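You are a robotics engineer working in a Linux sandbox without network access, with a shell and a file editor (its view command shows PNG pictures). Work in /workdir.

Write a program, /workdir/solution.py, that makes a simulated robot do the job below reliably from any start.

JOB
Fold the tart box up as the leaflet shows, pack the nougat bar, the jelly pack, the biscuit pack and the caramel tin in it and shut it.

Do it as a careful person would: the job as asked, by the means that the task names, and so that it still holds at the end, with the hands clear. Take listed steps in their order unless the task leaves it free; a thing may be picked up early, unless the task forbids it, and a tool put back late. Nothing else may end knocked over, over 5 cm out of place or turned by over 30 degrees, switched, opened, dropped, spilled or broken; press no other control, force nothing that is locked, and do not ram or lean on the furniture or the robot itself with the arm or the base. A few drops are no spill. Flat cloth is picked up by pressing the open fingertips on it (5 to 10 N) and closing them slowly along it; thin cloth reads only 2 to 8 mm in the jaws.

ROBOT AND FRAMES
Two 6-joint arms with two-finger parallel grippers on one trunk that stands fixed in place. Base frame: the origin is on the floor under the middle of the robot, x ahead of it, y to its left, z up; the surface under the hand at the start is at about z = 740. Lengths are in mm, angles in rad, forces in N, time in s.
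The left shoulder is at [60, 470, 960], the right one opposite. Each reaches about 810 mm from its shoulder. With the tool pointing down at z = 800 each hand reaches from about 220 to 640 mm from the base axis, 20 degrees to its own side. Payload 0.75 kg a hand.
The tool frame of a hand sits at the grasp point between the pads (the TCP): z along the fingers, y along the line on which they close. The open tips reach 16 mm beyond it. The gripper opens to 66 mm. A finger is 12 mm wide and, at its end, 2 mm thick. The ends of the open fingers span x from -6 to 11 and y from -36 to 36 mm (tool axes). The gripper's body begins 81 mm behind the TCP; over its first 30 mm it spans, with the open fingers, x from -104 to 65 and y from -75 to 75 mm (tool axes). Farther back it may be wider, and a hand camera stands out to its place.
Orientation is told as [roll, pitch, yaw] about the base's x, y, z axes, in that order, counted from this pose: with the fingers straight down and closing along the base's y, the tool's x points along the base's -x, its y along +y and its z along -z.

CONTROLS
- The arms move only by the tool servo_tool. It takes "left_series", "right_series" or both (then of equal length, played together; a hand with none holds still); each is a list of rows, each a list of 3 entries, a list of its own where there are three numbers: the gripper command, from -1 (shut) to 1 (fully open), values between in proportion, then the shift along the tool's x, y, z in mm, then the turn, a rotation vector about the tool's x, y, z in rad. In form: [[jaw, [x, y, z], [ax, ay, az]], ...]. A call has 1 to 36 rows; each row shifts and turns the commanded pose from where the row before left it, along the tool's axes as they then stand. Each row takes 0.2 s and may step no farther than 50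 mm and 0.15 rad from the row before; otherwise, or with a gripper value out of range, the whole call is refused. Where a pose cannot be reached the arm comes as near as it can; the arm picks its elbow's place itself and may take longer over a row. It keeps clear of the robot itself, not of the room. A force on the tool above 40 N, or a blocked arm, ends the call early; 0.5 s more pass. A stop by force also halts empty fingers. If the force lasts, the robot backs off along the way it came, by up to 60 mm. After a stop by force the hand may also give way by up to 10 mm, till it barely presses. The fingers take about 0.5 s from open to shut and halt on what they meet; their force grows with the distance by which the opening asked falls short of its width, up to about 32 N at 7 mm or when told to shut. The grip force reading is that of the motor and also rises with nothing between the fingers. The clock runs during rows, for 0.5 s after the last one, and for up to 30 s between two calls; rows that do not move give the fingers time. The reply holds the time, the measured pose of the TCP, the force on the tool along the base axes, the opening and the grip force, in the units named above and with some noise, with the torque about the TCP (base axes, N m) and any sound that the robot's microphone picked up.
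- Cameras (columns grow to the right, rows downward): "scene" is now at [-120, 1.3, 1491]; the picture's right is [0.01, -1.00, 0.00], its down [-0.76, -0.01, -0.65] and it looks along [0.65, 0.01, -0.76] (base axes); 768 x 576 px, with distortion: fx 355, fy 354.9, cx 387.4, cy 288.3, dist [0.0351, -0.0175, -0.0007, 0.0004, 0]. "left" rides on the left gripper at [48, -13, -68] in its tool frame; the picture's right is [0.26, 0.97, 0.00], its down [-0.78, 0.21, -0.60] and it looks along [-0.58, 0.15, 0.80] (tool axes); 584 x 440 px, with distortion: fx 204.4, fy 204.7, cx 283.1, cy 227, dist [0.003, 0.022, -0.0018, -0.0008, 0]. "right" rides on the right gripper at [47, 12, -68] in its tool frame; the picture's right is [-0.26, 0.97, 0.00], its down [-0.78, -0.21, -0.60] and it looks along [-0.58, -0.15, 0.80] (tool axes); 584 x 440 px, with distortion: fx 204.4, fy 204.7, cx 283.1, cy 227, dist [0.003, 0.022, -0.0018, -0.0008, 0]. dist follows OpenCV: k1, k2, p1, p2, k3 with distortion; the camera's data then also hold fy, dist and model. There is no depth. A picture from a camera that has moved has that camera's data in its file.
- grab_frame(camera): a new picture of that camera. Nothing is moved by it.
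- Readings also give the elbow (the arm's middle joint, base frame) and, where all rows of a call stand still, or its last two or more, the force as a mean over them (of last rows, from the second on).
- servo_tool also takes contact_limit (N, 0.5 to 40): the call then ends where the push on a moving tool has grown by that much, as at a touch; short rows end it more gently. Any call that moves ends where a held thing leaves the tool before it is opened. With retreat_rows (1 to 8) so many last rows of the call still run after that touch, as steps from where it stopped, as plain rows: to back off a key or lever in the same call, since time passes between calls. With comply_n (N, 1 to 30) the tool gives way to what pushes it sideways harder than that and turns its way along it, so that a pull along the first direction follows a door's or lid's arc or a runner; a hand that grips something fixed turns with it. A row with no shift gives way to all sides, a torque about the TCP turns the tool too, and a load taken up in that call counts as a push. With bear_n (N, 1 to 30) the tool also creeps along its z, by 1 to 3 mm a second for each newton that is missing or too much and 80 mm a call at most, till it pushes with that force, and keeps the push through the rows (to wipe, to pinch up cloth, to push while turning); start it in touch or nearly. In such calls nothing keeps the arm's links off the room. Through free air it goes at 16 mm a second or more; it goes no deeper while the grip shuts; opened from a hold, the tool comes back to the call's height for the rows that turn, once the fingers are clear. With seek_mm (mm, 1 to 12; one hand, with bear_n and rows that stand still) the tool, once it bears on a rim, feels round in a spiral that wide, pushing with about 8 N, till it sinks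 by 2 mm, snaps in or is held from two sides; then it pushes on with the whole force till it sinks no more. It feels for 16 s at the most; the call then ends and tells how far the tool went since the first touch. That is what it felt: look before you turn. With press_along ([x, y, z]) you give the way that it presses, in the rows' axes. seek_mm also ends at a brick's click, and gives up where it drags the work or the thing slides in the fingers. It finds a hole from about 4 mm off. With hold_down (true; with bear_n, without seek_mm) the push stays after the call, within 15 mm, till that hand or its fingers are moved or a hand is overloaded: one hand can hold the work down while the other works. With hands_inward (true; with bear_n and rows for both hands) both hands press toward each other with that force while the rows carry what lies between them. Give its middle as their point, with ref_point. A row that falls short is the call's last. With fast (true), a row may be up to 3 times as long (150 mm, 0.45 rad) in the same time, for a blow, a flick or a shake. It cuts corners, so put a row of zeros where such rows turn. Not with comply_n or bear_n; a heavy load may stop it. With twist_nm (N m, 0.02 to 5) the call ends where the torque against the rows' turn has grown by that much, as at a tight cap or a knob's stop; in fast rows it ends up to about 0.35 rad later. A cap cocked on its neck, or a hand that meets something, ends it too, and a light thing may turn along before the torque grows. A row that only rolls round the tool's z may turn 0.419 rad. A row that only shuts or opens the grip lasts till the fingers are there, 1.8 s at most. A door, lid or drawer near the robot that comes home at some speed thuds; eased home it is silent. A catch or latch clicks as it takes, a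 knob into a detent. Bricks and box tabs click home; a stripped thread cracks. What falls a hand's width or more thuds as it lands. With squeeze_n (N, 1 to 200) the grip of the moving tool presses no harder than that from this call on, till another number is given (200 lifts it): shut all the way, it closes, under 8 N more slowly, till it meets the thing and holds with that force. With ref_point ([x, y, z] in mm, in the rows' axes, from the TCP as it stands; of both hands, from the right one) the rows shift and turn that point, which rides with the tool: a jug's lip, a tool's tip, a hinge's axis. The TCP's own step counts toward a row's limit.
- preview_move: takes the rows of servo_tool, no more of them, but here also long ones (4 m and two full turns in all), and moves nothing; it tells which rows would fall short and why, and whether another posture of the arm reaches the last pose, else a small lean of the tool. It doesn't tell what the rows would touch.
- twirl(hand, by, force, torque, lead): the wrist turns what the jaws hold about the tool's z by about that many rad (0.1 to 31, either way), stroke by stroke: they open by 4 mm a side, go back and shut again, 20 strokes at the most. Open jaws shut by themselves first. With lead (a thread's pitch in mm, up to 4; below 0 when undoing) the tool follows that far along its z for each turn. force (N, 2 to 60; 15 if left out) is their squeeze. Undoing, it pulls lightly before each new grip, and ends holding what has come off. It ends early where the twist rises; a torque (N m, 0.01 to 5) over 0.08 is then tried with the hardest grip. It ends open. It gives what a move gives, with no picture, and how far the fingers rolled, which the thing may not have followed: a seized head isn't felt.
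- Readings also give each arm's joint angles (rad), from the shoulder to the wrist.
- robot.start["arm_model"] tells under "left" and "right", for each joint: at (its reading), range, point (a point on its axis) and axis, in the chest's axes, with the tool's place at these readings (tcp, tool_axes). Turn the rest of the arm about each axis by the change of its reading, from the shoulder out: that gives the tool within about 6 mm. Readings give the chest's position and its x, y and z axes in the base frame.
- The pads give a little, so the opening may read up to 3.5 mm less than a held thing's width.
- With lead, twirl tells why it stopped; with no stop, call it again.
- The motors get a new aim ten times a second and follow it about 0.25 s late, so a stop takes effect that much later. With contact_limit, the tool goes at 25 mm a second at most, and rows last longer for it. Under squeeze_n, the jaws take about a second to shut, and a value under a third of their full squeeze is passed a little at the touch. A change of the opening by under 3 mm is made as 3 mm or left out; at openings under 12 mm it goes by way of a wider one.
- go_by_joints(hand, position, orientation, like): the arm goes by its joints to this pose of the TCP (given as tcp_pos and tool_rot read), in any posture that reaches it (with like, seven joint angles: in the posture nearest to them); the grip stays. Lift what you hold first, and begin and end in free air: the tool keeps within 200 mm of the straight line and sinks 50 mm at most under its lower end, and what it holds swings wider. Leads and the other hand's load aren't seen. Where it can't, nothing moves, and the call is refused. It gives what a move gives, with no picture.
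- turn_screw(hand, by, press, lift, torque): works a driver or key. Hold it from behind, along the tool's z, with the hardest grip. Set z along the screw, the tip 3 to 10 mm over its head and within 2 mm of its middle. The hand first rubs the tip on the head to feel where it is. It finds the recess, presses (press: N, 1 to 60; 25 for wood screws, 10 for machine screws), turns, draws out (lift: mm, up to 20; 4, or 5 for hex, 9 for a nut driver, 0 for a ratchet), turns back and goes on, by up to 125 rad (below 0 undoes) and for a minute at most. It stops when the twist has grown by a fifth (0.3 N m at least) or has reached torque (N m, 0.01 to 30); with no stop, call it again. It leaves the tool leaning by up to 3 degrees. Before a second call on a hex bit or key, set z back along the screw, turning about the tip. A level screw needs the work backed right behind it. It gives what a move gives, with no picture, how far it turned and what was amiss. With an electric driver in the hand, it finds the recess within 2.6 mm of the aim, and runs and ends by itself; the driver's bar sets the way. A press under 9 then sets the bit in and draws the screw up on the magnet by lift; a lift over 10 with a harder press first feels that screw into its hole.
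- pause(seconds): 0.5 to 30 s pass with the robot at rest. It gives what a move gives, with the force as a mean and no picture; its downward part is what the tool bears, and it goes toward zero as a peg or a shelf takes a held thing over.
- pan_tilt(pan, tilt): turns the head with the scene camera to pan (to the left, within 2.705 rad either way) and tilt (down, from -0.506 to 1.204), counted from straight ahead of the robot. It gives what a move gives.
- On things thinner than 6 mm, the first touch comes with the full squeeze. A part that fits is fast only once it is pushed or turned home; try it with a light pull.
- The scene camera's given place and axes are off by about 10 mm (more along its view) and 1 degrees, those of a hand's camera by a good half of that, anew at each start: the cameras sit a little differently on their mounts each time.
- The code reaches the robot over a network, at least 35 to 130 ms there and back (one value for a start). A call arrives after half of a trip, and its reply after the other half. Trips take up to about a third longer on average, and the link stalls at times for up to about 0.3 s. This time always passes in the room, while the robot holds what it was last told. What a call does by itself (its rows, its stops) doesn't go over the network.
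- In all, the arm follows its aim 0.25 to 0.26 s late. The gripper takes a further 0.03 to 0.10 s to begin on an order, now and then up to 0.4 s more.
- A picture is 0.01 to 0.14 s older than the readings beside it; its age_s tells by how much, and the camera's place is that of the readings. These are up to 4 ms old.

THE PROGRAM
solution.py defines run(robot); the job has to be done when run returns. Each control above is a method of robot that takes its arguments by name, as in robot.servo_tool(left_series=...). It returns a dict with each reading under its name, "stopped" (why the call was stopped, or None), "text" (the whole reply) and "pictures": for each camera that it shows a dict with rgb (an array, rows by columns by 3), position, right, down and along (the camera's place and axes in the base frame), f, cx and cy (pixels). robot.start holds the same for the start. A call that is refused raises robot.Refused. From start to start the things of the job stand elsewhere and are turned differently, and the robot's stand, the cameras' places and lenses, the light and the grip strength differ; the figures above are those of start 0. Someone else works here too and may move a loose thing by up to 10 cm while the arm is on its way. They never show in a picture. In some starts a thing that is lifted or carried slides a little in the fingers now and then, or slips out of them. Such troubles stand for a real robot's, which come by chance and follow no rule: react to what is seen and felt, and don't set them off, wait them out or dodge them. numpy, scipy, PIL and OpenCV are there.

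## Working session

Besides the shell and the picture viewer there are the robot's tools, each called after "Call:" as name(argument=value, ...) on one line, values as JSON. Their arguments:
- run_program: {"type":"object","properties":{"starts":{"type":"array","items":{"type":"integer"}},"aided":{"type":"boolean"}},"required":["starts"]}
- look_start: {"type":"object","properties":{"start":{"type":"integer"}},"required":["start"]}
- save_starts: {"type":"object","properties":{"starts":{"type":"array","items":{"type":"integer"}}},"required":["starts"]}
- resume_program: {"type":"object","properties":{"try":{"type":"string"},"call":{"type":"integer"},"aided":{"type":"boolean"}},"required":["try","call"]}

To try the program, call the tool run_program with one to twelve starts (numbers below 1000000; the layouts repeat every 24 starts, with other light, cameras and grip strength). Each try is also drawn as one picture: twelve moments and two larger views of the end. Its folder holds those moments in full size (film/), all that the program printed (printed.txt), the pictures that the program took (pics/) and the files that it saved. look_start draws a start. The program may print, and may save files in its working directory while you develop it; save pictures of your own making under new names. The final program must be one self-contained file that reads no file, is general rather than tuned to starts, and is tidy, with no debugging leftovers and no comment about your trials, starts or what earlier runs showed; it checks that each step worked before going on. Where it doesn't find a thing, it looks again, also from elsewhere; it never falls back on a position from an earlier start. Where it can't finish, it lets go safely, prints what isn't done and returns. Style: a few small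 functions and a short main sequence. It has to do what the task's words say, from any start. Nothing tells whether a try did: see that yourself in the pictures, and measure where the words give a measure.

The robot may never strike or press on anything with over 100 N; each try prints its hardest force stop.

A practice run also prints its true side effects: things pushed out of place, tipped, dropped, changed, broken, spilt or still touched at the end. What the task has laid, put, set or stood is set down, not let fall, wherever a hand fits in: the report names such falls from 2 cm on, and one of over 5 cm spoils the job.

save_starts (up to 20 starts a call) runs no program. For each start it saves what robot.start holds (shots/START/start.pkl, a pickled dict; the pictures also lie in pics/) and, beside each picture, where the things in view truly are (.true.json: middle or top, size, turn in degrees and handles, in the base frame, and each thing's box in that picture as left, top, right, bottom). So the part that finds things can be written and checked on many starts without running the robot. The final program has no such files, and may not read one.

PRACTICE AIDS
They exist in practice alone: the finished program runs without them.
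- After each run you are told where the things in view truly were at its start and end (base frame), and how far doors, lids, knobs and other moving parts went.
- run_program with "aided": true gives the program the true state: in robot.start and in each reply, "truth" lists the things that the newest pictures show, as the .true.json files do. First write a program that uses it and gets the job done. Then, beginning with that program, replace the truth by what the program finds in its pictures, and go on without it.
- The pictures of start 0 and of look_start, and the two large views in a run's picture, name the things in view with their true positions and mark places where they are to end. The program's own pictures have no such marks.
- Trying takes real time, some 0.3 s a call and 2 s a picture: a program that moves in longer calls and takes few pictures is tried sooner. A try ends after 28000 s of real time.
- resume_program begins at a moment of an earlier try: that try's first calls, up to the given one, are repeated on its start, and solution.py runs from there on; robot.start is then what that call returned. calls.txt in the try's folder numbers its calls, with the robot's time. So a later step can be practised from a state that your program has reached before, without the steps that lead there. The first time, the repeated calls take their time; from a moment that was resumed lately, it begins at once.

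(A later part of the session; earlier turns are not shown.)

```bash
cd /workdir; cat dev/src/g_moves.py dev/src/z_main.py
```

```text
# ---------------------------------------------------------------- moves on the box

def persist(rig, what, done, step, review, tries=3):
    """Repeats a step until the review after it shows it done; both step and done are told how often it was tried.
    After a mishap the working hand backs out first."""
    for tried in range(tries):
        if done(tried):
            return
        try:
            if rig.anchor and not rig.anchor[1].pinning:
                hold(*rig.anchor)
            step(tried)
        except Failed as trouble:
            print(f'Trying again to {what}: {trouble}')
            rig.back_out()
        review()
    if not done(tries):
        raise Failed(f'could not {what}')


def measure(box, arm, *panels):
    """Measures where the box lies now and how far these panels are folded, from the head and from a hand."""
    survey(box, [arm.rig.view(arm.rig.head), arm.rig.view(arm)], panels)


def look(box, arm, *panels, across=0):
    """Takes the hand to where it sees the last of these panels well, and measures."""
    end, y = np.sign(box.way(0, 1)[1]) * arm.side, PANELS[('base', *panels)[-1]][1][1]
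    p = box.at(across, end * max(105, end * y + 20), 115)
    arm.travel(p, arm.pointer(p, 10, box.way(0, end)), 66)
    measure(box, arm, *panels)


def hold(box, arm, spot, lean, force):
    """Pins the box to the table with the fingertips, leaning to the arm's own end, while the other hand keeps clear."""
    arm.rig.anchor = box, arm, spot, lean, force
    for other in arm.rig.arms:
        if other is not arm:
            other.park()
    for part in (1, .8, .6):
        look(box, arm)
        p = box.at(*spot)
        arm.travel(p, arm.pointer(p, lean, box.way(0, 1) * np.sign(box.way(0, 1)[1]) * arm.side), 4, 100)
        with contextlib.suppress(Failed):
            arm.go((p + UP * 9,), (p + UP * 3,), (p,), (None, None, None, -UP * force * part), step=22)
            while np.linalg.norm(arm.force) > 31 and arm.load[2] < -10:
                arm.go((None, None, None, arm.load[:3] + UP * 4), ())
            arm.pinning = True
            return
    raise Failed('could not hold the box down')


class Section:
    """An upright plane across a crease: u counts outward from the crease, z up from the table."""

    def __init__(self, box, arm, crease, out):
        self.origin, self.out = box.at(*crease), box.way(*out)
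        along = np.cross(UP, self.out)
        self.housing = along * np.sign(along @ (self.origin - arm.shoulder))
        self.pitch, self.bias = 0, np.zeros(3)

    def within_reach(self, arm):
        """Leans the tool along the crease as far as the arm's reach asks."""
        while self.pitch < 25:
            p, R, _, _ = self.way(0, 22, 30, -3, 0)
            if np.linalg.norm(p - R[:, 2] * WRIST - arm.shoulder) < 588:
                break
            self.pitch += 1
        return self

    def way(self, finger, u, z, tilt, width, press=0, push=0, short=0):
        """The waypoint that has the inner finger (-1), the outer one (1) or their middle (0) at (u, z), pointing
        outward by tilt; it presses down and pushes inward, and the jaws are told to shut by 'short' more."""
        across = self.out * cos(tilt) + UP * sin(tilt)
        along = (self.out * sin(tilt) - UP * cos(tilt)) * cos(self.pitch) + self.housing * sin(self.pitch)
        to_finger, force = across * width / 2 * finger, self.bias - UP * press - self.out * push
        return (self.origin + self.out * u + UP * (z + 5 * sin(self.pitch)) - to_finger,
                attitude(along, across, self.housing), max(0, width - short), np.r_[force, np.cross(to_finger, force)])

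    def roll(self, inset, tilt, *rest, **more):
        """The waypoint that has the inner finger standing on the card, this far inside the crease."""
        return self.way(-1, -inset, THICKNESS + 2 * max(0, sin(tilt)), tilt, *rest, **more)

    def inset(self, arm):
        p, R = arm.pose
        return (self.origin - p) @ self.out + abs(R[:, 1] @ self.out) * arm.width / 2


def rim(length, angle):
    """Where a raised panel's lower rim lies, from the crease on the card's face."""
    return vec(length * cos(angle) + 1.5 * sin(angle), length * sin(angle) - 1.5 * cos(angle) - 1.5)


def span(length, inset, tilt, bite):
    """The jaws' width as they tilt about the inner finger with the panel's rim on the outer one."""
    places = rim(length, np.arange(0, 170, .2)).T + vec(inset, 0)
    lifted = places @ vec(-sin(tilt), cos(tilt)) >= bite
    return places[lifted.argmax()] @ vec(cos(tilt), sin(tilt)) if lifted.any() else 20


# The stages of a stroke: tilt, squeeze, inward push and downward press.
FLAT_STROKE = ((22, 10, 3, 22), (36, 9, 4, 15))
RAISED_STROKE = ((20, 9, 5, 14), (45, 6, 4, 12))


def stroke(arm, section, length, angle, more=0):
    """Levers a panel up: the inner finger stands inside the crease, and the outer one lifts the rim.
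    It pushes inward by 'more' than usual."""
    radial, flat = unit((section.origin - arm.shoulder) * LEVEL), angle < 8
    stages = FLAT_STROKE if flat else RAISED_STROKE
    inset, tilt, press = min(62 - rim(length, angle)[0], 22), -3, stages[0][3]
    p, R, _, _ = section.roll(inset, tilt, 66)
    arm.travel(p, R, 66, 70)
    arm.go((p + UP * 9,), (p + UP * 3,), (p,), section.roll(inset, tilt, 66, press * .6), step=22)
    width, bite = vec((cos(tilt), sin(tilt)), (-sin(tilt), cos(tilt))) @ (rim(length, angle) + (inset, 0))
    arm.go(section.roll(inset, tilt, width - 1, press, 3, 8), (), squeeze_n=8)
    section.bias = (radial * 7 - UP * 8) * np.clip(3 * radial @ section.out, 0, 1)
    for next_tilt, squeeze, push, press in stages:
        slack, standing = arm.width - span(length, inset, tilt, bite), section.inset(arm)
        arm.go(*[section.roll(standing, t, span(length, inset, t, bite) + slack, press, push + more, 11)
                 for t in np.linspace(tilt, next_tilt, (next_tilt - tilt) * 2 // 5 + 1)[1:]], angle=4, step=5, squeeze_n=squeeze)
        tilt = next_tilt
        if flat and arm.grip < 1:
            break
    section.bias = np.zeros(3)
    if angle > 27:
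        standing, widths = section.inset(arm), np.linspace(arm.width, 2, int(arm.width / 4) + 2)[1:]
        arm.go(*[section.roll(min(standing, max(3, (w - 2) / cos(tilt))), tilt, w, 8, short=4) for w in widths], (),
               squeeze_n=25)
    standing, width = section.inset(arm), arm.width
    parts = np.linspace(0, 1, int(max((66 - width) / 4.5, tilt / 5)) + 2)
    arm.go(*[section.roll(standing + 3 * k, tilt * (1 - k), width + (66 - width) * k, 5) for k in parts],
           (section.roll(standing + 3, 0, 66)[0] + UP * 70, None, None, NO_LOAD), squeeze_n=200)


def crease_of(box, arm, panel):
    """The section across a panel's crease, and how far the panel reaches out from it."""
    _, crease, out, corners = PANELS[panel]
    return Section(box, arm, crease, out).within_reach(arm), max(np.subtract(corners, crease) @ out)


def lever_up(box, arm, panel, angle):
    """Strokes a flat panel up until it stays at this angle or more."""
    persist(arm.rig, f'raise the {panel}', lambda tried: box[panel] >= angle,
            lambda tried: stroke(arm, *crease_of(box, arm, panel), box[panel], min(2 * tried, 6) if box[panel] < 8 else 0),
            lambda: look(box, arm, panel, across=max(125 * PANELS[panel][2][0], -70)), 9)


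def set_crease(box, arm, panel, angle):
    """Presses a raised panel over, each time a little farther, until it stands upright by itself."""
    persist(arm.rig, f'crease the {panel}', lambda tried: box[panel] > 87 - 2 * tried,
            lambda tried: press_over(box, arm, panel, angle + 4 * tried),
            lambda: look(box, arm, *family(panel), across=70 * PANELS[panel][2][0]))


def press_over(box, arm, panel, angle):
    """Bends a raised panel far inward and keeps it at that angle for a while, so that it springs back less."""
    section, length = crease_of(box, arm, panel)

    def along(a):
        return section.out * cos(a) + UP * sin(a)

    def spot(a):
        radius = length - np.interp(a, (90, 135), (9, 17))
        return section.origin + section.housing * 15 + UP * 2 + along(a) * radius - along(a + 90) * 4.7

    start, push, shift = min(55, box[panel] - 18), 4, 0
    outside = spot(start) + section.out * 12
    arm.travel(outside, arm.pointer(outside, 36, -section.housing), 0)
    arm.go((outside,), *[(spot(a),) for a in np.linspace(start, angle - 8, 9)], step=10)
    for _ in range(10):
        arm.go((spot(angle) + along(angle) * shift, None, None, along(angle + 90) * push), ())
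        miss = spot(angle) - arm.pose[0]
        if miss @ along(angle + 90) < 1:
            break
        push, shift = min(push + min(miss @ along(angle + 90), 4), 24), np.clip(shift + .4 * miss @ along(angle), -10, 10)
    arm.rig.wait(9)
    arm.go((spot(angle - 10), None, None, NO_LOAD), *[(spot(a),) for a in np.linspace(angle - 20, 60, 6)], step=15)
    arm.rise()


def swing_ear(box, arm, x, y, start, end):
    """Sweeps an ear far inward and holds it there for a while; x and y tell the corner. The outer finger's pad
    pushes low down, as a push higher up would tip the side over and dig the ear into the card."""
    def way(a, z=13):
        p = box.at(x * (68 - 47 * sin(a) + 4 * cos(a)), y * (88.2 + 47 * cos(a) + 4 * sin(a)), z)
        return p, arm.pointer(p, 40, box.way(0, y))

    arm.travel(*way(start), 40)
    arm.go(way(start, 50), way(start))
    arm.go(*[way(a) for a in np.linspace(start, end, 16)[1:]], step=12)
    arm.rig.wait(8)
    arm.go(*[way(a) for a in (135, 120, 100, 80, 60)], way(50, 93))


def nudge_side(box, arm, x, start, end):
    """Pushes a raised side by its rim, with the fingertips going from one distance from the middle to another."""
    p = box.at(x * start, -45, 38)
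    arm.travel(p, arm.pointer(p, 30, box.way(0, -1)), 0)
    arm.go((p,), (box.at(x * end, -45, 38),), (), (p,), step=10)
    arm.rise()


def raise_front(box, arm):
    """Slides a fingertip under the lifted inner wall and swings the whole front up, so that it stays half raised."""
    def under(a, r):
        return Section(box, arm, (0, -91.6), (0, -1)).way(1, r * cos(a), 1.8 + r * sin(a), -45, 30)

    p, R, _, _ = under(0, 120)
    arm.travel(p, R, 30)
    arm.go((p + UP * 10,), (p,), under(0, 103), under(5, 100), step=15)
    arm.go(*[under(a, 96) for a in (*range(12, 85, 8), *range(76, 40, -8))], under(42, 135), step=12)


def roll_front(box, arm):
    """Pushes the half raised front upright and rolls it over the ears, pressing close to the narrow wall top so that
    both its creases bend. Then the jaws pinch the two walls together and push down, which draws the tabs into their slots."""
    way = Section(box, arm, (0, -91.6), (0, -1)).way

    def follow(*stages):
        arm.go(*[way(-1, *stage) for stage in stages], step=5, angle=4)

    if box['wall top'] + box['inner wall'] < 70:
        arm.travel(*way(-1, 125, 25, -36, 0)[:3])
        arm.go(*[way(-1, u, z, -36, 0) for u, z in ((125, 25), (85, 35), (60, 55))], way(-1, 30, 70, -36, 30), step=12)
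        follow((8, 73, -36, 45), (-7, 72, -38, 45, 3, 6), (-14, 66, -40, 42, 6, 6))
    else:                                        # it has sprung back half open
        arm.travel(*way(1, 70, 25, -45, 66)[:3], 110)
        arm.go(*[way(1, u, z, -45, 66) for u, z in ((70, 25), (30, 33), (12, 36))], step=10)
    follow((-19, 58, -42, 36, 9, 3), (-20, 53, -40, 32, 9))
    arm.rig.wait(8)
    follow((-32, 47, -34, 44, 5, 3), (-44, 38, -28, 54, 4, 2), (-39, 28, -18, 45, 3, -1), (-33, 21, -6, 37, 2, -2),
           (-27, 17, 0, 31, 0, -3), (-19, 16, 0, 22, -3, -3), (-12, 16, 0, 15, -5, -3))
    for _ in range(4):
        arm.go(way(0, -5, 16, 0, 0, -4, -3), (), ())
        if arm.width < 9.5:
            break
    if arm.width > 14:
        raise Failed('the inner wall does not lie against the front wall')
    z = arm.pose[0][2] - TABLE
    arm.go(way(0, -4, z, 0, 0), (), way(0, -4, z - 3, 0, 0, 22), (), (), squeeze_n=14)
    arm.go(way(0, -4, z, 0, 0, 4), (), way(0, -3, z, 0, 30), (), (), way(0, -3, 90, 0, 30), squeeze_n=200)


def press_tabs(box, arm, force):
    """Presses on the rolled wall's inner edge, so that its tabs click into the base."""
    way = Section(box, arm, (0, -91.6), (0, -1)).way
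    arm.travel(*way(0, -6.5, 75, 0, 0)[:3], 75)
    arm.go(way(0, -6.5, 60, 0, 0), way(0, -6.5, 55, 0, 0))
    for part in (.3, .65, 1):
        arm.go(way(0, -6.5, 54, 0, 0, force * part), (), ())
    arm.rise()


def lift_lid(box, arm):
    """Lifts the lid by its flap until the back wall's crease gives, so that a finger fits under it."""
    way, flap = Section(box, arm, (0, 91.6), (0, 1)).way, box['flap'] + 3

    def grip(a, width, give=0, up=24):
        slope = a + flap - give
        return way(0, 223.2 * cos(a) + up * cos(slope), 1.5 + 223.2 * sin(a) + up * sin(slope), slope - 90, width)

    arm.travel(*grip(0, 30, up=70)[:3])
    arm.go(grip(0, 30, up=70), grip(0, 30), grip(0, 0), (), ())
    arm.go(*[grip(a, 0, a / 2) for a in np.linspace(0, 50, 8)[1:]], step=12)
    arm.rig.wait(4)
    arm.go(*[grip(a, 0, a / 2 * (a - 13) / 37) for a in np.linspace(50, 13, 5)[1:]], step=12)
    arm.go(grip(13, 50), (), (), grip(13, 50, up=80))


def lower_lid(box, arm):
    """Sweeps the back wall up and the lid over until it is ajar, then keeps both there with the open jaws."""
    way = Section(box, arm, (0, 91.6), (0, 1)).way

    def on_lid(a, r, width=0, tilt=-38):
        off = 1.5 if width else 3.5
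        return way(-1, off * cos(a) - r * sin(a), 52.4 + r * cos(a) + off * sin(a), tilt, width, 300 / r * sin(a), 300 / r * cos(a))

    arm.travel(*way(-1, 250, 14, -38, 0)[:3], 110)
    arm.go(way(-1, 250, 14, -38, 0), way(-1, 205, 14, -38, 0))
    arm.go(*[way(-1, 205 * cos(a) + 3 * sin(a), 1.5 + 205 * sin(a), -38, 0) for a in range(10, 91, 10)])
    arm.go(on_lid(6, 150), on_lid(14, 145), *[on_lid(a, 150 - a * .7) for a in range(22, 63, 8)], step=15)
    arm.go(on_lid(61, 90, 0, -22), on_lid(61, 75, 66, -20), on_lid(61, 48, 66, -20), on_lid(62, 48, 66), step=8)
    arm.go(on_lid(62, 48, 60), ())
    arm.pinning = True


def leave_wall(box, arm):
    """Withdraws from the front wall, from under the flap."""
    arm.pinning, arm.rig.anchor = False, None
    arm.go((None, None, None, NO_LOAD), (box.at(0, -103, 66),), (box.at(0, -133, 86),), (box.at(0, -133, 190), None, 66))


def tuck_flap(box, arm):
    """Takes the lid's front corner in the open jaws, folds the flap in behind the front wall and pushes the lid down."""
    way = Section(box, arm, (0, 93), (0, -1)).way

    def jaws(ajar, back, tilt, width, press=0):
        r = 173.2 - back
        return way(-1, r * cos(ajar) - 1.5 * sin(ajar), 52.3 + r * sin(ajar) + 1.5 * cos(ajar), ajar + tilt, width, press)

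    arm.go((box.at(0, -133, 190),))
    arm.go(jaws(45, 10, -55, 66), jaws(39, 15, -50, 66), jaws(33, 20, -45, 66), jaws(26, 20, -40, 66), step=12)
    arm.go(jaws(25, 28, -40, 52), jaws(24, 35, -37, 36.5), (), step=5)
    arm.go(*[jaws(ajar, 35, -37, 36.5) for ajar in (18, 13, 10.5)], step=6)
    arm.go(jaws(10, 35, -25, 48), jaws(10, 35, -18, 66), step=6)
    arm.go(jaws(4, 35, -15, 66, 3), jaws(1, 35, -15, 66, 4), jaws(.5, 35, -15, 66, 6), step=6)
    arm.rig.wait(8)
    arm.go(jaws(1, 35, -15, 66), (arm.goal[0] + box.way(0, -10, 60),), step=10)


def leave_lid(box, arm):
    p = arm.goal[0]
    arm.go((p + box.way(0, 10, 5), None, 66, NO_LOAD), (p + box.way(0, 50, 70),))
    arm.pinning = False


# ---------------------------------------------------------------- the job

class Job:
    """The steps in the leaflet's order. 'front' is the arm on the front wall's side, 'back' the one on the lid's."""

    def __init__(self, robot):
        self.rig, self.things = Rig(robot), things_to_pack()
        self.box = self.front = self.back = None

    def find_the_blank(self):
        rig = self.rig
        for pan, tilt in ((0, .95), (.2, .85), (-.2, 1.05)):
            rig.park()
            rig.call('pan_tilt', pan=pan, tilt=tilt)
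            view = rig.view(rig.head)
            balance([view])
            self.box = find_blank(view)
            if self.box and calibrate(rig, self.box, GLANCES[:8], 110, (80, 50, 30, 15, 6, 3)):
                self.front, self.back = sorted(rig.arms, key=lambda arm: arm.side * self.box.way(0, 1)[1])
                return
        raise Failed('the blank was not found')

    def lay_out_the_work(self):
        rig, box, place = self.rig, self.box, work_place(self.box)
        for _ in range(3):
            make_room(rig, self.things, [Box(pose) for pose in np.linspace(box.pose, place.pose, 4)])
            track_blank(rig, box)
            persist(rig, 'lay the blank square', lambda tried: (abs(box.pose - work_place(box).pose) < (6, 10, 3)).all(),
                    lambda tried: drag_blank(box, self.front, self.back, work_place(box)), lambda: track_blank(rig, box), 6)
            if calibrate(rig, box, GLANCES, 50, (15, 6, 3, 3)):
                return
        raise Failed('the pictures of the blank do not agree')

    def fold_the_sides_up(self):
        box, arm = self.box, self.front
        hold(box, self.back, (0, 175, 5), 35, 25)
        look(box, arm)
        for side in ('near side', 'far side'):
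            lever_up(box, arm, side, 55)
        hold(box, self.back, (0, 26, 5), 40, 21)
        look(box, arm, 'near side', 'far side')
        for side in ('near side', 'far side'):
            set_crease(box, arm, side, 150)

    def fold_the_ears_in(self):
        box = self.box

        def fold(arm, end, y, least, farthest):
            look(box, arm, 'near side', 'far side', f'near {end} ear', f'far {end} ear')
            for where, x in (('far', 1), ('near', -1)):
                ear = f'{where} {end} ear'
                persist(self.rig, f'fold the {ear} in', lambda tried: box[ear] > least - 3 * tried,
                        lambda tried: swing_ear(box, arm, x, y, box[ear] - 20, farthest + 8 * (box[ear] > 60)),
                        lambda: look(box, arm, ear, where + ' side'))

        for x in (-1, 1):                        # leaning outward, the sides lift their ears over the card's edge
            nudge_side(box, self.front, x, 66, 92)
        fold(self.front, 'front', -1, 83, 145)
        hold(box, self.front, (0, -20, 5), 38, 22)
        fold(self.back, 'back', 1, 88, 153)

    def roll_the_front_wall(self):
        rig, box, arm, presses = self.rig, self.box, self.front, []

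        def lift():
            persist(rig, 'lift the inner wall', lambda tried: box['front wall'] + box['inner wall'] > 7,
                    lambda tried: stroke(arm, Section(box, arm, (0, -142.5), (0, -1)), 57.2, 0, 2 * tried),
                    lambda: look(box, arm, 'inner wall'), 4)

        def step(tried):
            if box['front wall'] > 80:
                presses.append(24 + 2 * len(presses))
                return press_tabs(box, arm, presses[-1])
            lift()
            roll_front(box, arm)

        def locked(tried):
            return box['front wall'] > 80 and len(presses) >= (1 if rig.clicks >= 2 else 4)

        hold(box, self.back, (0, 35, 5), 38, 22)
        look(box, arm, 'near side', 'far side')
        lift()
        for x in (1, -1):
            nudge_side(box, arm, x, 118, 91)
        look(box, arm, 'near side', 'far side')
        persist(rig, 'roll the front wall over', locked, step, lambda: look(box, arm, 'inner wall', 'front wall'), 7)
        box['front wall'], box['wall top'], box['inner wall'] = 90, 85, 95
        if rig.clicks < 2:
            print('The front wall stands, but its two tabs were not heard to click.')

    def fold_the_wings_and_the_flap_up(self):
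        box, arm = self.box, self.back
        hold(box, self.front, (0, 65, 5), 35, 22)
        look(box, arm)
        for wing in ('near wing', 'far wing'):
            lever_up(box, arm, wing, 55)
            set_crease(box, arm, wing, 154)
        lever_up(box, arm, 'flap', 62)

    def pack_the_things(self):
        self.rig.park()
        for thing in self.things:
            pack(self.rig, self.box, thing, self.things)

    def shut_the_lid(self):
        rig, box, front, back, panels = self.rig, self.box, self.front, self.back, ('back wall', 'lid', 'flap')

        def attempt(tried):
            hold(box, front, (0, -88.5, 56), 33, 23)
            look(box, back, *panels)
            persist(rig, 'lift the lid', lambda tried: box.lid_height() > 20,
                    lambda tried: lift_lid(box, back), lambda: look(box, back, *panels))
            lower_lid(box, back)
            leave_wall(box, front)
            measure(box, front, *panels)
            box['flap'] = 88
            persist(rig, 'tuck the flap in', shut, lambda tried: tuck_flap(box, front), lambda: look(box, front, *panels[:2]))

        def shut(tried):
            return box['back wall'] > 70 and box.lid_height() < 70

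        def review():
            if back.pinning:
                leave_lid(box, back)
            rig.park()
            rig.wait(10)
            look(box, front, *panels[:2])
            rig.park()

        persist(rig, 'shut the lid', shut, attempt, review, 2)


STEPS = (Job.find_the_blank, Job.lay_out_the_work, Job.fold_the_sides_up, Job.fold_the_ears_in, Job.roll_the_front_wall,
         Job.fold_the_wings_and_the_flap_up, Job.pack_the_things, Job.shut_the_lid)


def run(robot):
    job = Job(robot)
    for number, step in enumerate(STEPS):
        try:
            step(job)
        except Failed as trouble:
            print(f'Stopped: {trouble}. Not done:', ', '.join(left.__name__.replace('_', ' ') for left in STEPS[number:]))
            job.rig.back_out()
            with contextlib.suppress(Failed):
                job.rig.park()
            return
    print('The box is folded, packed and shut.')
```

```bash
cd /workdir; cat dev/src/c_see.py dev/src/d_card.py
```

```text
# ---------------------------------------------------------------- seeing

class View:
    """A picture with the camera that took it."""

    def __init__(self, picture, owner):
        self.owner, self.joints = owner, owner.joints
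        self.given = vec(*picture['position']), np.column_stack([picture[k] for k in ('right', 'down', 'along')])
        self.position, self.axes = self.given
        self.focal, self.centre = vec(picture['f'], picture['fy']), vec(picture['cx'], picture['cy'])
        self.rgb = cv2.GaussianBlur(self.undistorted(picture['rgb'], picture['dist']), (0, 0), .6)

    def undistorted(self, rgb, distortion):
        lens = np.vstack([np.c_[np.diag(self.focal), self.centre], UP])
        return cv2.undistort(rgb.astype(np.float32), lens, vec(*distortion))

    def placed(self):
        self.position, self.axes = self.owner.camera(self)
        return self

    def copy_with(self, rgb):
        other = copy.copy(self)
        other.rgb = rgb
        return other

    def project(self, points):
        local = (points - self.position) @ self.axes
        return local[..., :2] / np.maximum(local[..., 2:], 1) * self.focal + self.centre

    def colours(self, pixels=None):
        """Red, green and blue, everywhere or at these pixels; black outside the picture."""
        planes, gains = np.moveaxis(self.rgb, -1, 0), self.owner.gains
        red, green, blue = (gain * (plane if pixels is None else sample(plane, pixels)) for plane, gain in zip(planes, gains))
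        clipped = np.clip((red / gains[0] - 235) / 15, 0, 1)
        return np.array([red + clipped * np.maximum(1.14 * green - red, 0), green, blue])

    def edges(self, pixels, normals, reach, strength):
        """Searches along each normal for the sharpest edge; strength rates it from the colours before and after."""
        steps = np.arange(-reach - 3, reach + 3.1, .5)
        colours = self.colours(pixels[:, None] + steps[:, None] * normals[:, None])
        score = strength(colours[..., :-12], colours[..., 4:-8], colours[..., 8:-4], colours[..., 12:])
        best = np.clip(score.argmax(1), 1, score.shape[1] - 2)
        low, peak, high = (score[np.arange(len(best)), best + k] for k in (-1, 0, 1))
        shift = steps[best + 6] + np.clip(.25 * (low - high) / np.minimum(low - 2 * peak + high, -1e-6), -.25, .25)
        return (peak > 12) & (np.minimum(low, high) > 0), pixels + shift[:, None] * normals


def sample(plane, pixels):
    return map_coordinates(plane, np.moveaxis(pixels, -1, 0)[::-1], order=1)


def warmth(colours):
    """How much red outweighs green and blue."""
    return (colours[0] - .7 * colours[1] - .3 * colours[2]) / (colours.sum(0) + 40)


def is_card(colours):
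    return (warmth(colours) > -.01) & (colours[0] - colours[2] > .045 * (colours.sum(0) + 40))


def is_table(colours):
    return (warmth(colours) < -.045) & (colours[0] < colours[2])


def balance(views):
    """Takes a camera's colour cast out, so that the table has its true teal."""
    colours = np.hstack([view.colours(view.project(ground((330, 600), (-600, 600), 8, 0).reshape(-1, 3))) for view in views])
    colours = colours[:, colours.sum(0) > 150]
    table = np.median(colours[:, warmth(colours) < np.percentile(warmth(colours), 35)], 1)
    views[0].owner.gains *= vec(.275, .365, .36) * table.sum() / table


def card_to_table(inside, before, after, outside):
    return (before[0] - before[2] - after[0] + after[2]) * is_card(inside) * is_table(outside)


def dark_to_bright(inside, before, after, outside):
    return (after - before).mean(0) * (inside.mean(0) < 90)


def ground(x_range, y_range, cell, height):
    """A grid of points above the table."""
    return np.stack(np.broadcast_arrays(np.arange(*x_range, cell)[:, None], np.arange(*y_range, cell), TABLE + height), -1)


def match_shape(grid, seen, polygons, headings, rim, sectors, smear=(0, 0)):
    """Where a shape stands out most from every sector of the rim around it: (score, (x, y, heading of its Y)).
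    The sides of a thick thing widen its shape by the smear either way."""
    cell = grid[1, 0, 0] - grid[0, 0, 0]
    half = int((np.linalg.norm(np.vstack(polygons), axis=1).max() + np.hypot(*smear) + rim) / cell) + 1
    rows, columns = np.mgrid[-half:half + 1, -half:half + 1]
    sector = (np.arctan2(rows, columns) / np.pi * sectors / 2 + .5) % sectors // 1
    disc = cv2.getStructuringElement(cv2.MORPH_ELLIPSE, (2 * int(rim / cell) + 1,) * 2)
    seen, best = seen.astype(np.float32), (-np.inf, None)
    for heading in headings:
        shape, turn = np.zeros(rows.shape, np.float32), vec((sin(heading), -cos(heading)), (cos(heading), sin(heading)))
        for corners in polygons:
            cells = np.vstack([corners @ turn + smear, corners @ turn - smear])[:, ::-1] / cell + half
            cv2.fillConvexPoly(shape, cv2.convexHull(np.round(cells * 16).astype(np.int32)), 1, shift=4)
        around = cv2.dilate(shape, disc) - shape
        means = [cv2.matchTemplate(seen, part / part.sum(), cv2.TM_CCORR)
                 for part in [shape] + [around * (sector == k) for k in range(sectors)]]
        score = means[0] - np.max(means[1:], 0) / 2 - np.mean(means[1:], 0) / 2
        row, column = np.unravel_index(score.argmax(), score.shape)
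        if score.max() > best[0]:
            best = score.max(), vec(*grid[row + half, column + half, :2], heading)
    return best


def normals_of(view, points, tangents, outward):
    """The points' pixels, and the picture's direction across each edge that leads outward."""
    pixels = view.project(points)
    normals = (view.project(points + tangents) - pixels)[:, ::-1] * (1, -1) + 1e-9
    return pixels, unit(normals) * np.sign(((view.project(points + outward) - pixels) * normals).sum(1))[:, None]


def adjust(terms, unknowns, tolerance):
    """Robust least squares, in place. A term is (the arrays it depends on, its misses in pixels);
    an unknown is (array, expected values, their spreads). Returns the misses."""
    for _ in range(2):
        misses = [term() for _, term in terms]
        columns = []
        for array, _, spreads in unknowns:
            for k, spread in enumerate(spreads):
                array[k] += spread * 1e-3
                columns.append(np.concatenate([
                    (term() - miss) * 1e3 if spread and any(array is used for used in uses) else miss * 0
                    for (uses, term), miss in zip(terms, misses)]))
                array[k] -= spread * 1e-3
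        J, miss = np.array(columns), np.concatenate(misses)
        weighted = J / (1 + (miss / tolerance) ** 2) / 9
        off = np.concatenate([(array - expected) / np.maximum(spreads, 1e-9) for array, expected, spreads in unknowns])
        step = np.linalg.solve(weighted @ J.T + np.eye(len(J)), weighted @ miss + off)
        for array, _, spreads in unknowns:
            array -= step[:len(array)] * spreads
            step = step[len(array):]
    return miss


# ---------------------------------------------------------------- the box

def both_halves(*corners):
    return [*corners, *[(-x, y) for x, y in corners[::-1]]]


def blank():
    """Each panel of the flat blank: its parent, a point of its crease, the way out from there, and its corners."""
    panels = {
        'base': (None, (0, 0), (0, 1), both_halves((86.5, -91.6), (86.5, 91.6))),
        'front wall': ('base', (0, -91.6), (0, -1), both_halves((86.5, -142.5), (86.5, -91.6))),
        'wall top': ('front wall', (0, -142.5), (0, -1), both_halves((82.8, -149.5), (82.8, -142.5))),
        'inner wall': ('wall top', (0, -149.5), (0, -1), both_halves((82.8, -199.7), (82.8, -149.5))),
        'tabs': ('inner wall', (0, -199.7), (0, -1), both_halves((60, -202.3), (60, -199.7))),
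        'back wall': ('base', (0, 91.6), (0, 1), both_halves((86.5, 91.6), (86.5, 142.6))),
        'lid': ('back wall', (0, 142.6), (0, 1), both_halves((82, 142.6), (82, 315.8))),
        'flap': ('lid', (0, 315.8), (0, 1), both_halves((77.5, 315.8), (65.3, 358.6)))}
    for where, s in (('near', -1), ('far', 1)):
        for name, parent, crease, out, corners in (
                ('side', 'base', (86.5, -55), (1, 0), [(86.5, -88.2), (138, -88.2), (138, 88.2), (86.5, 88.2)]),
                ('front ear', where + ' side', (112, -88.2), (0, -1),
                 [(88, -149), (125, -149), (136.2, -131), (136.2, -88.2), (88, -88.2)]),
                ('back ear', where + ' side', (112, 88.2), (0, 1),
                 [(88, 88.2), (136.2, 88.2), (136.2, 128), (125, 146.5), (88, 146.5)]),
                ('wing', 'lid', (82, 245), (1, 0),
                 [(82, 149), (99, 154.3), (113, 171.5), (125.3, 198), (125.3, 293.4), (82, 308.5)])):
            panels[f'{where} {name}'] = (parent, (crease[0] * s, crease[1]), (out[0] * s, out[1]),
                                         [(x * s, y) for x, y in corners[::s]])
    return panels


PANELS = blank()
NAMES = list(PANELS)
THICKNESS = 3.


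def slab(corners):
    """A panel's faces as rows of (normal, distance), and points along its edges as rows of (point, tangent)."""
    corners = np.c_[corners, np.zeros(len(corners))]
    faces, points = [vec(0, 0, 1, THICKNESS), vec(0, 0, -1, 0)], []
    for a, b in zip(corners, np.roll(corners, -1, 0)):
        length, tangent = np.linalg.norm(b - a), unit(b - a)
        faces.append(np.r_[np.cross(tangent, UP), np.cross(tangent, UP) @ a])
        for along in np.linspace(3, length - 3, int(length / 6) * (length > 12)):
            points += [np.r_[a + tangent * along + UP * z, tangent] for z in (.5, THICKNESS - .3)]
    return np.array(faces), np.array(points)


FACES, POINTS = zip(*(slab(corners) for *_, corners in PANELS.values()))
CORNERS = [np.array([(x, y, z) for x, y in corners for z in (0, THICKNESS)]) for *_, corners in PANELS.values()]
OWNERS = np.repeat(np.arange(len(NAMES)), [len(points) for points in POINTS])
POINTS = np.vstack(POINTS)


class Box:
    """Where the box lies (x, y of its base's middle, and the direction of its Y) and how far each crease is folded."""

    def __init__(self, pose):
        self.pose, self.angles = vec(*pose), np.zeros(len(NAMES))

    def __getitem__(self, panel):
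        return self.angles[NAMES.index(panel)]

    def __setitem__(self, panel, angle):
        self.angles[NAMES.index(panel)] = angle

    @property
    def axes(self):
        y = vec(cos(self.pose[2]), sin(self.pose[2]), 0)
        return np.column_stack([np.cross(y, UP) * np.sign(y[1]), y, UP])

    def way(self, x, y, z=0):
        return self.axes @ vec(x, y, z)

    def at(self, x, y, z=0):
        return vec(*self.pose[:2], TABLE) + self.way(x, y, z)

    def local(self, points):
        return (points - self.at(0, 0)) @ self.axes

    def lid_height(self):
        return 51 * sin(self['back wall']) + 173 * sin(self['back wall'] + self['lid'])

    def placements(self):
        """For each panel the matrix and the shift that take it from the flat blank to its place."""
        creases = np.array([(*crease, THICKNESS / 2, out[1], -out[0], 0) for _, crease, out, _ in PANELS.values()])
        turns, placed = spin(creases[:, 3:] * np.radians(self.angles)[:, None]), {None: (self.axes, self.at(0, 0))}
        for name, pivot, turn in zip(NAMES, creases[:, :3], turns):
            R, shift = placed[PANELS[name][0]]
            placed[name] = R @ turn, shift + R @ (pivot - turn @ pivot)
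        return [np.array([placed[name][k] for name in NAMES]) for k in (0, 1)]

    def points(self, chosen):
        """Those of the points on the panels' edges, and their tangents."""
        R, shift = (each[OWNERS[chosen]] for each in self.placements())
        return (R @ POINTS[chosen, :3, None])[..., 0] + shift, (R @ POINTS[chosen, 3:, None])[..., 0]

    def depths(self, origin, rays):
        """For each panel, how far along the rays they meet it; infinite for a miss."""
        depths = []
        for faces, R, shift in zip(FACES, *self.placements()):
            slope = faces[:, :3] @ R.T @ rays.T + 1e-12
            meet = (faces[:, 3] - faces[:, :3] @ R.T @ (origin - shift))[:, None] / slope
            enter, leave = np.where(slope < 0, meet, 0).max(0), np.where(slope > 0, meet, np.inf).min(0)
            depths.append(np.where(enter < leave, enter, np.inf))
        return np.array(depths)

    def outline_term(self, view, reach):
        """Finds the box's outline against the table near where it is expected, as a term for adjust."""
        points, tangents = self.points(slice(None))
        rays = points - view.placed().position
        across = unit(np.cross(rays, tangents))
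        free = {k: np.isinf(self.depths(view.position, rays + across * k)).all(0) for k in (-6, -.3, .3, 6)}
        sign = 1. * (free[.3] & free[6]) - (free[-.3] & free[-6])
        chosen = np.flatnonzero(sign)
        pixels, normals = normals_of(view, points[chosen], tangents[chosen], (across * sign[:, None])[chosen])
        found, targets = view.edges(pixels, normals, reach, card_to_table)
        chosen, targets, normals = chosen[found], targets[found], normals[found]
        return ((self.pose, self.angles, view.owner.errors),
                lambda: ((view.placed().project(self.points(chosen)[0]) - targets) * normals).sum(1))


class Evidence:
    """What a picture tells of the box: where there is card and where table, and where edges run. The dark hands
    and the floor beyond the table tell nothing."""

    def __init__(self, view):
        self.view, colours = view, view.colours()
        table = np.uint8(is_table(colours))
        level = np.percentile(colours[1][table > 0], 60) if table.any() else 100
        clear = cv2.morphologyEx(table * (colours[1] > .4 * level), cv2.MORPH_OPEN, np.ones((7, 7)))
        top, lit = np.zeros_like(table), colours[0] > .4 * level
        if clear.any():
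            cv2.fillConvexPoly(top, cv2.convexHull(cv2.findNonZero(clear)), 1)
        self.card = np.float32(is_card(colours) * lit * top) - table
        self.known = np.float32(cv2.erode(table | lit, np.ones((5, 5))))
        self.slopes = [[self.known * slope for slope in np.gradient(plane)[::-1]]
                       for plane in (np.log(colours[0] + 20), 3 * warmth(colours))]

    def cover(self, box):
        """How many more pixels of card than of table the box's shape covers."""
        shape = np.zeros(self.card.shape, np.uint8)
        for corners, R, shift in zip(CORNERS, *box.placements()):
            pixels = np.int32(self.view.project(corners @ R.T + shift) * 16)
            cv2.fillConvexPoly(shape, cv2.convexHull(pixels), 1, shift=4)
        return cv2.mean(self.card, shape)[0] * cv2.countNonZero(shape)

    def sharpness(self, box, chosen):
        """How well the picture shows those edges of the box that face it, weighted by their length in pixels."""
        points, tangents = box.points(chosen)
        visible = box.depths(self.view.position, points - self.view.position).min(0) > .995
        pixels = self.view.project(points[visible])
        along = self.view.project((points + tangents * 6)[visible]) - pixels + 1e-9
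        normals = unit(along)[:, ::-1] * (1, -1)
        slope = np.hypot(*[sample(x, pixels) * normals[:, 0] + sample(y, pixels) * normals[:, 1] for x, y in self.slopes])
        shown = np.minimum(slope / .12, 1) - .3 * sample(self.known, pixels)
        return shown @ np.minimum(np.linalg.norm(along, axis=1), 12)


def family(panel):
    """A panel and all that hang on it."""
    return [panel] + [member for name in NAMES if PANELS[name][0] == panel for member in family(name)]


def best_of(array, candidates, score):
    """Sets an array to the candidate with the highest score."""
    def rated(candidate):
        array[:] = candidate
        return score()
    array[:] = max(candidates, key=rated)


def plausible(box, panel):
    """The least and the greatest angle that a panel can have come to; sides and wings fall back only a little."""
    if 'ear' in panel:
        return -50, 110
    return max(-2, box[panel] - 30) if 'side' in panel or 'wing' in panel else -2, 110


def foldings(box, ranges, step):
    """The box's angles with every choice for some panels. The narrow wall top goes along with the inner wall."""
    choices = np.array(list(itertools.product(*(np.arange(*ends, step) for _, ends in ranges))))
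    candidates = np.tile(box.angles, (len(choices), 1))
    candidates[:, [NAMES.index(panel) for panel, _ in ranges]] = choices
    candidates[:, NAMES.index('wall top')] = np.clip(candidates[:, NAMES.index('inner wall')] * 1.3 - 35, 0, 85)
    return candidates


def fit_shape(box, evidence, ranges, fold_first):
    """A copy of the box, folded and shifted in turn so that it covers the card in the pictures, and its score.
    Where nothing has been folded, nobody may have held it, and it is searched for all around."""
    def from_head():
        return evidence[0].cover(box)

    def from_all():
        return 4 * from_head() + sum(each.cover(box) for each in evidence[1:])

    def shift(step, count, score):
        before, moves = box.pose.copy(), sorted(range(-count, count + 1), key=abs)
        best_of(box.pose, before + vec(*itertools.product(moves, moves, moves[:3])) * (step, step, step / 2.5), score)
        return (box.pose != before).any()

    box = copy.deepcopy(box)
    if fold_first:
        best_of(box.angles, foldings(box, ranges, 12), from_all)
    else:
        shift(*(12, 3) if ranges else (25, 4), from_head)
    for step, score in ((12, from_head), (6, from_head), (3, from_all)):
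        for _ in range(3):
            if not shift(step, 1, score):
                break
    best_of(box.angles, foldings(box, ranges, 6), from_all)
    return from_all(), box


def fit_outline(box, views, panels, reaches):
    loose = [name in panels or box[name] != 0 and name != 'wall top' for name in NAMES]
    unknowns = [(box.pose, box.pose.copy(), vec(5, 5, 2)), (box.angles, box.angles.copy(), 4 * vec(*loose))]
    for reach in reaches:
        adjust([box.outline_term(view, reach * (1 if view.owner.name == 'scene' else 3)) for view in views], unknowns, .7)


def survey(box, views, panels=()):
    """Fits the box's pose and the angles of these panels to the pictures, of which the first is the head's:
    roughly by its shape, then by its edges."""
    evidence, ranges = [Evidence(view) for view in views], [(panel, plausible(box, panel)) for panel in panels]
    _, rough = max((fit_shape(box, evidence, ranges[:2], first) for first in (True, False)), key=lambda fit: fit[0])
    box.pose[:], box.angles[:] = rough.pose, rough.angles
    for _ in range(2):
        fit_outline(box, views, panels, (3, 2))
        for panel, ends in ranges:
            chosen = np.isin(OWNERS, [NAMES.index(member) for member in family(panel)])
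            best_of(box.angles, foldings(box, [(panel, ends)], 1.5),
                    lambda: sum(each.cover(box) + 3 * each.sharpness(box, chosen) for each in evidence))
    fit_outline(box, views, panels, (1.5,))


def find_blank(view):
    """The flat blank, by matching its shape to the picture as seen from above."""
    grid = ground((-200, 1050), (-750, 750), 5, 2)
    colours = view.colours(view.project(grid))
    score, pose = match_shape(grid, is_card(colours) * 1. - is_table(colours),
                              [corners for *_, corners in PANELS.values()], range(2, 360, 4), 25, 1)
    return Box(pose) if score > .95 else None
```

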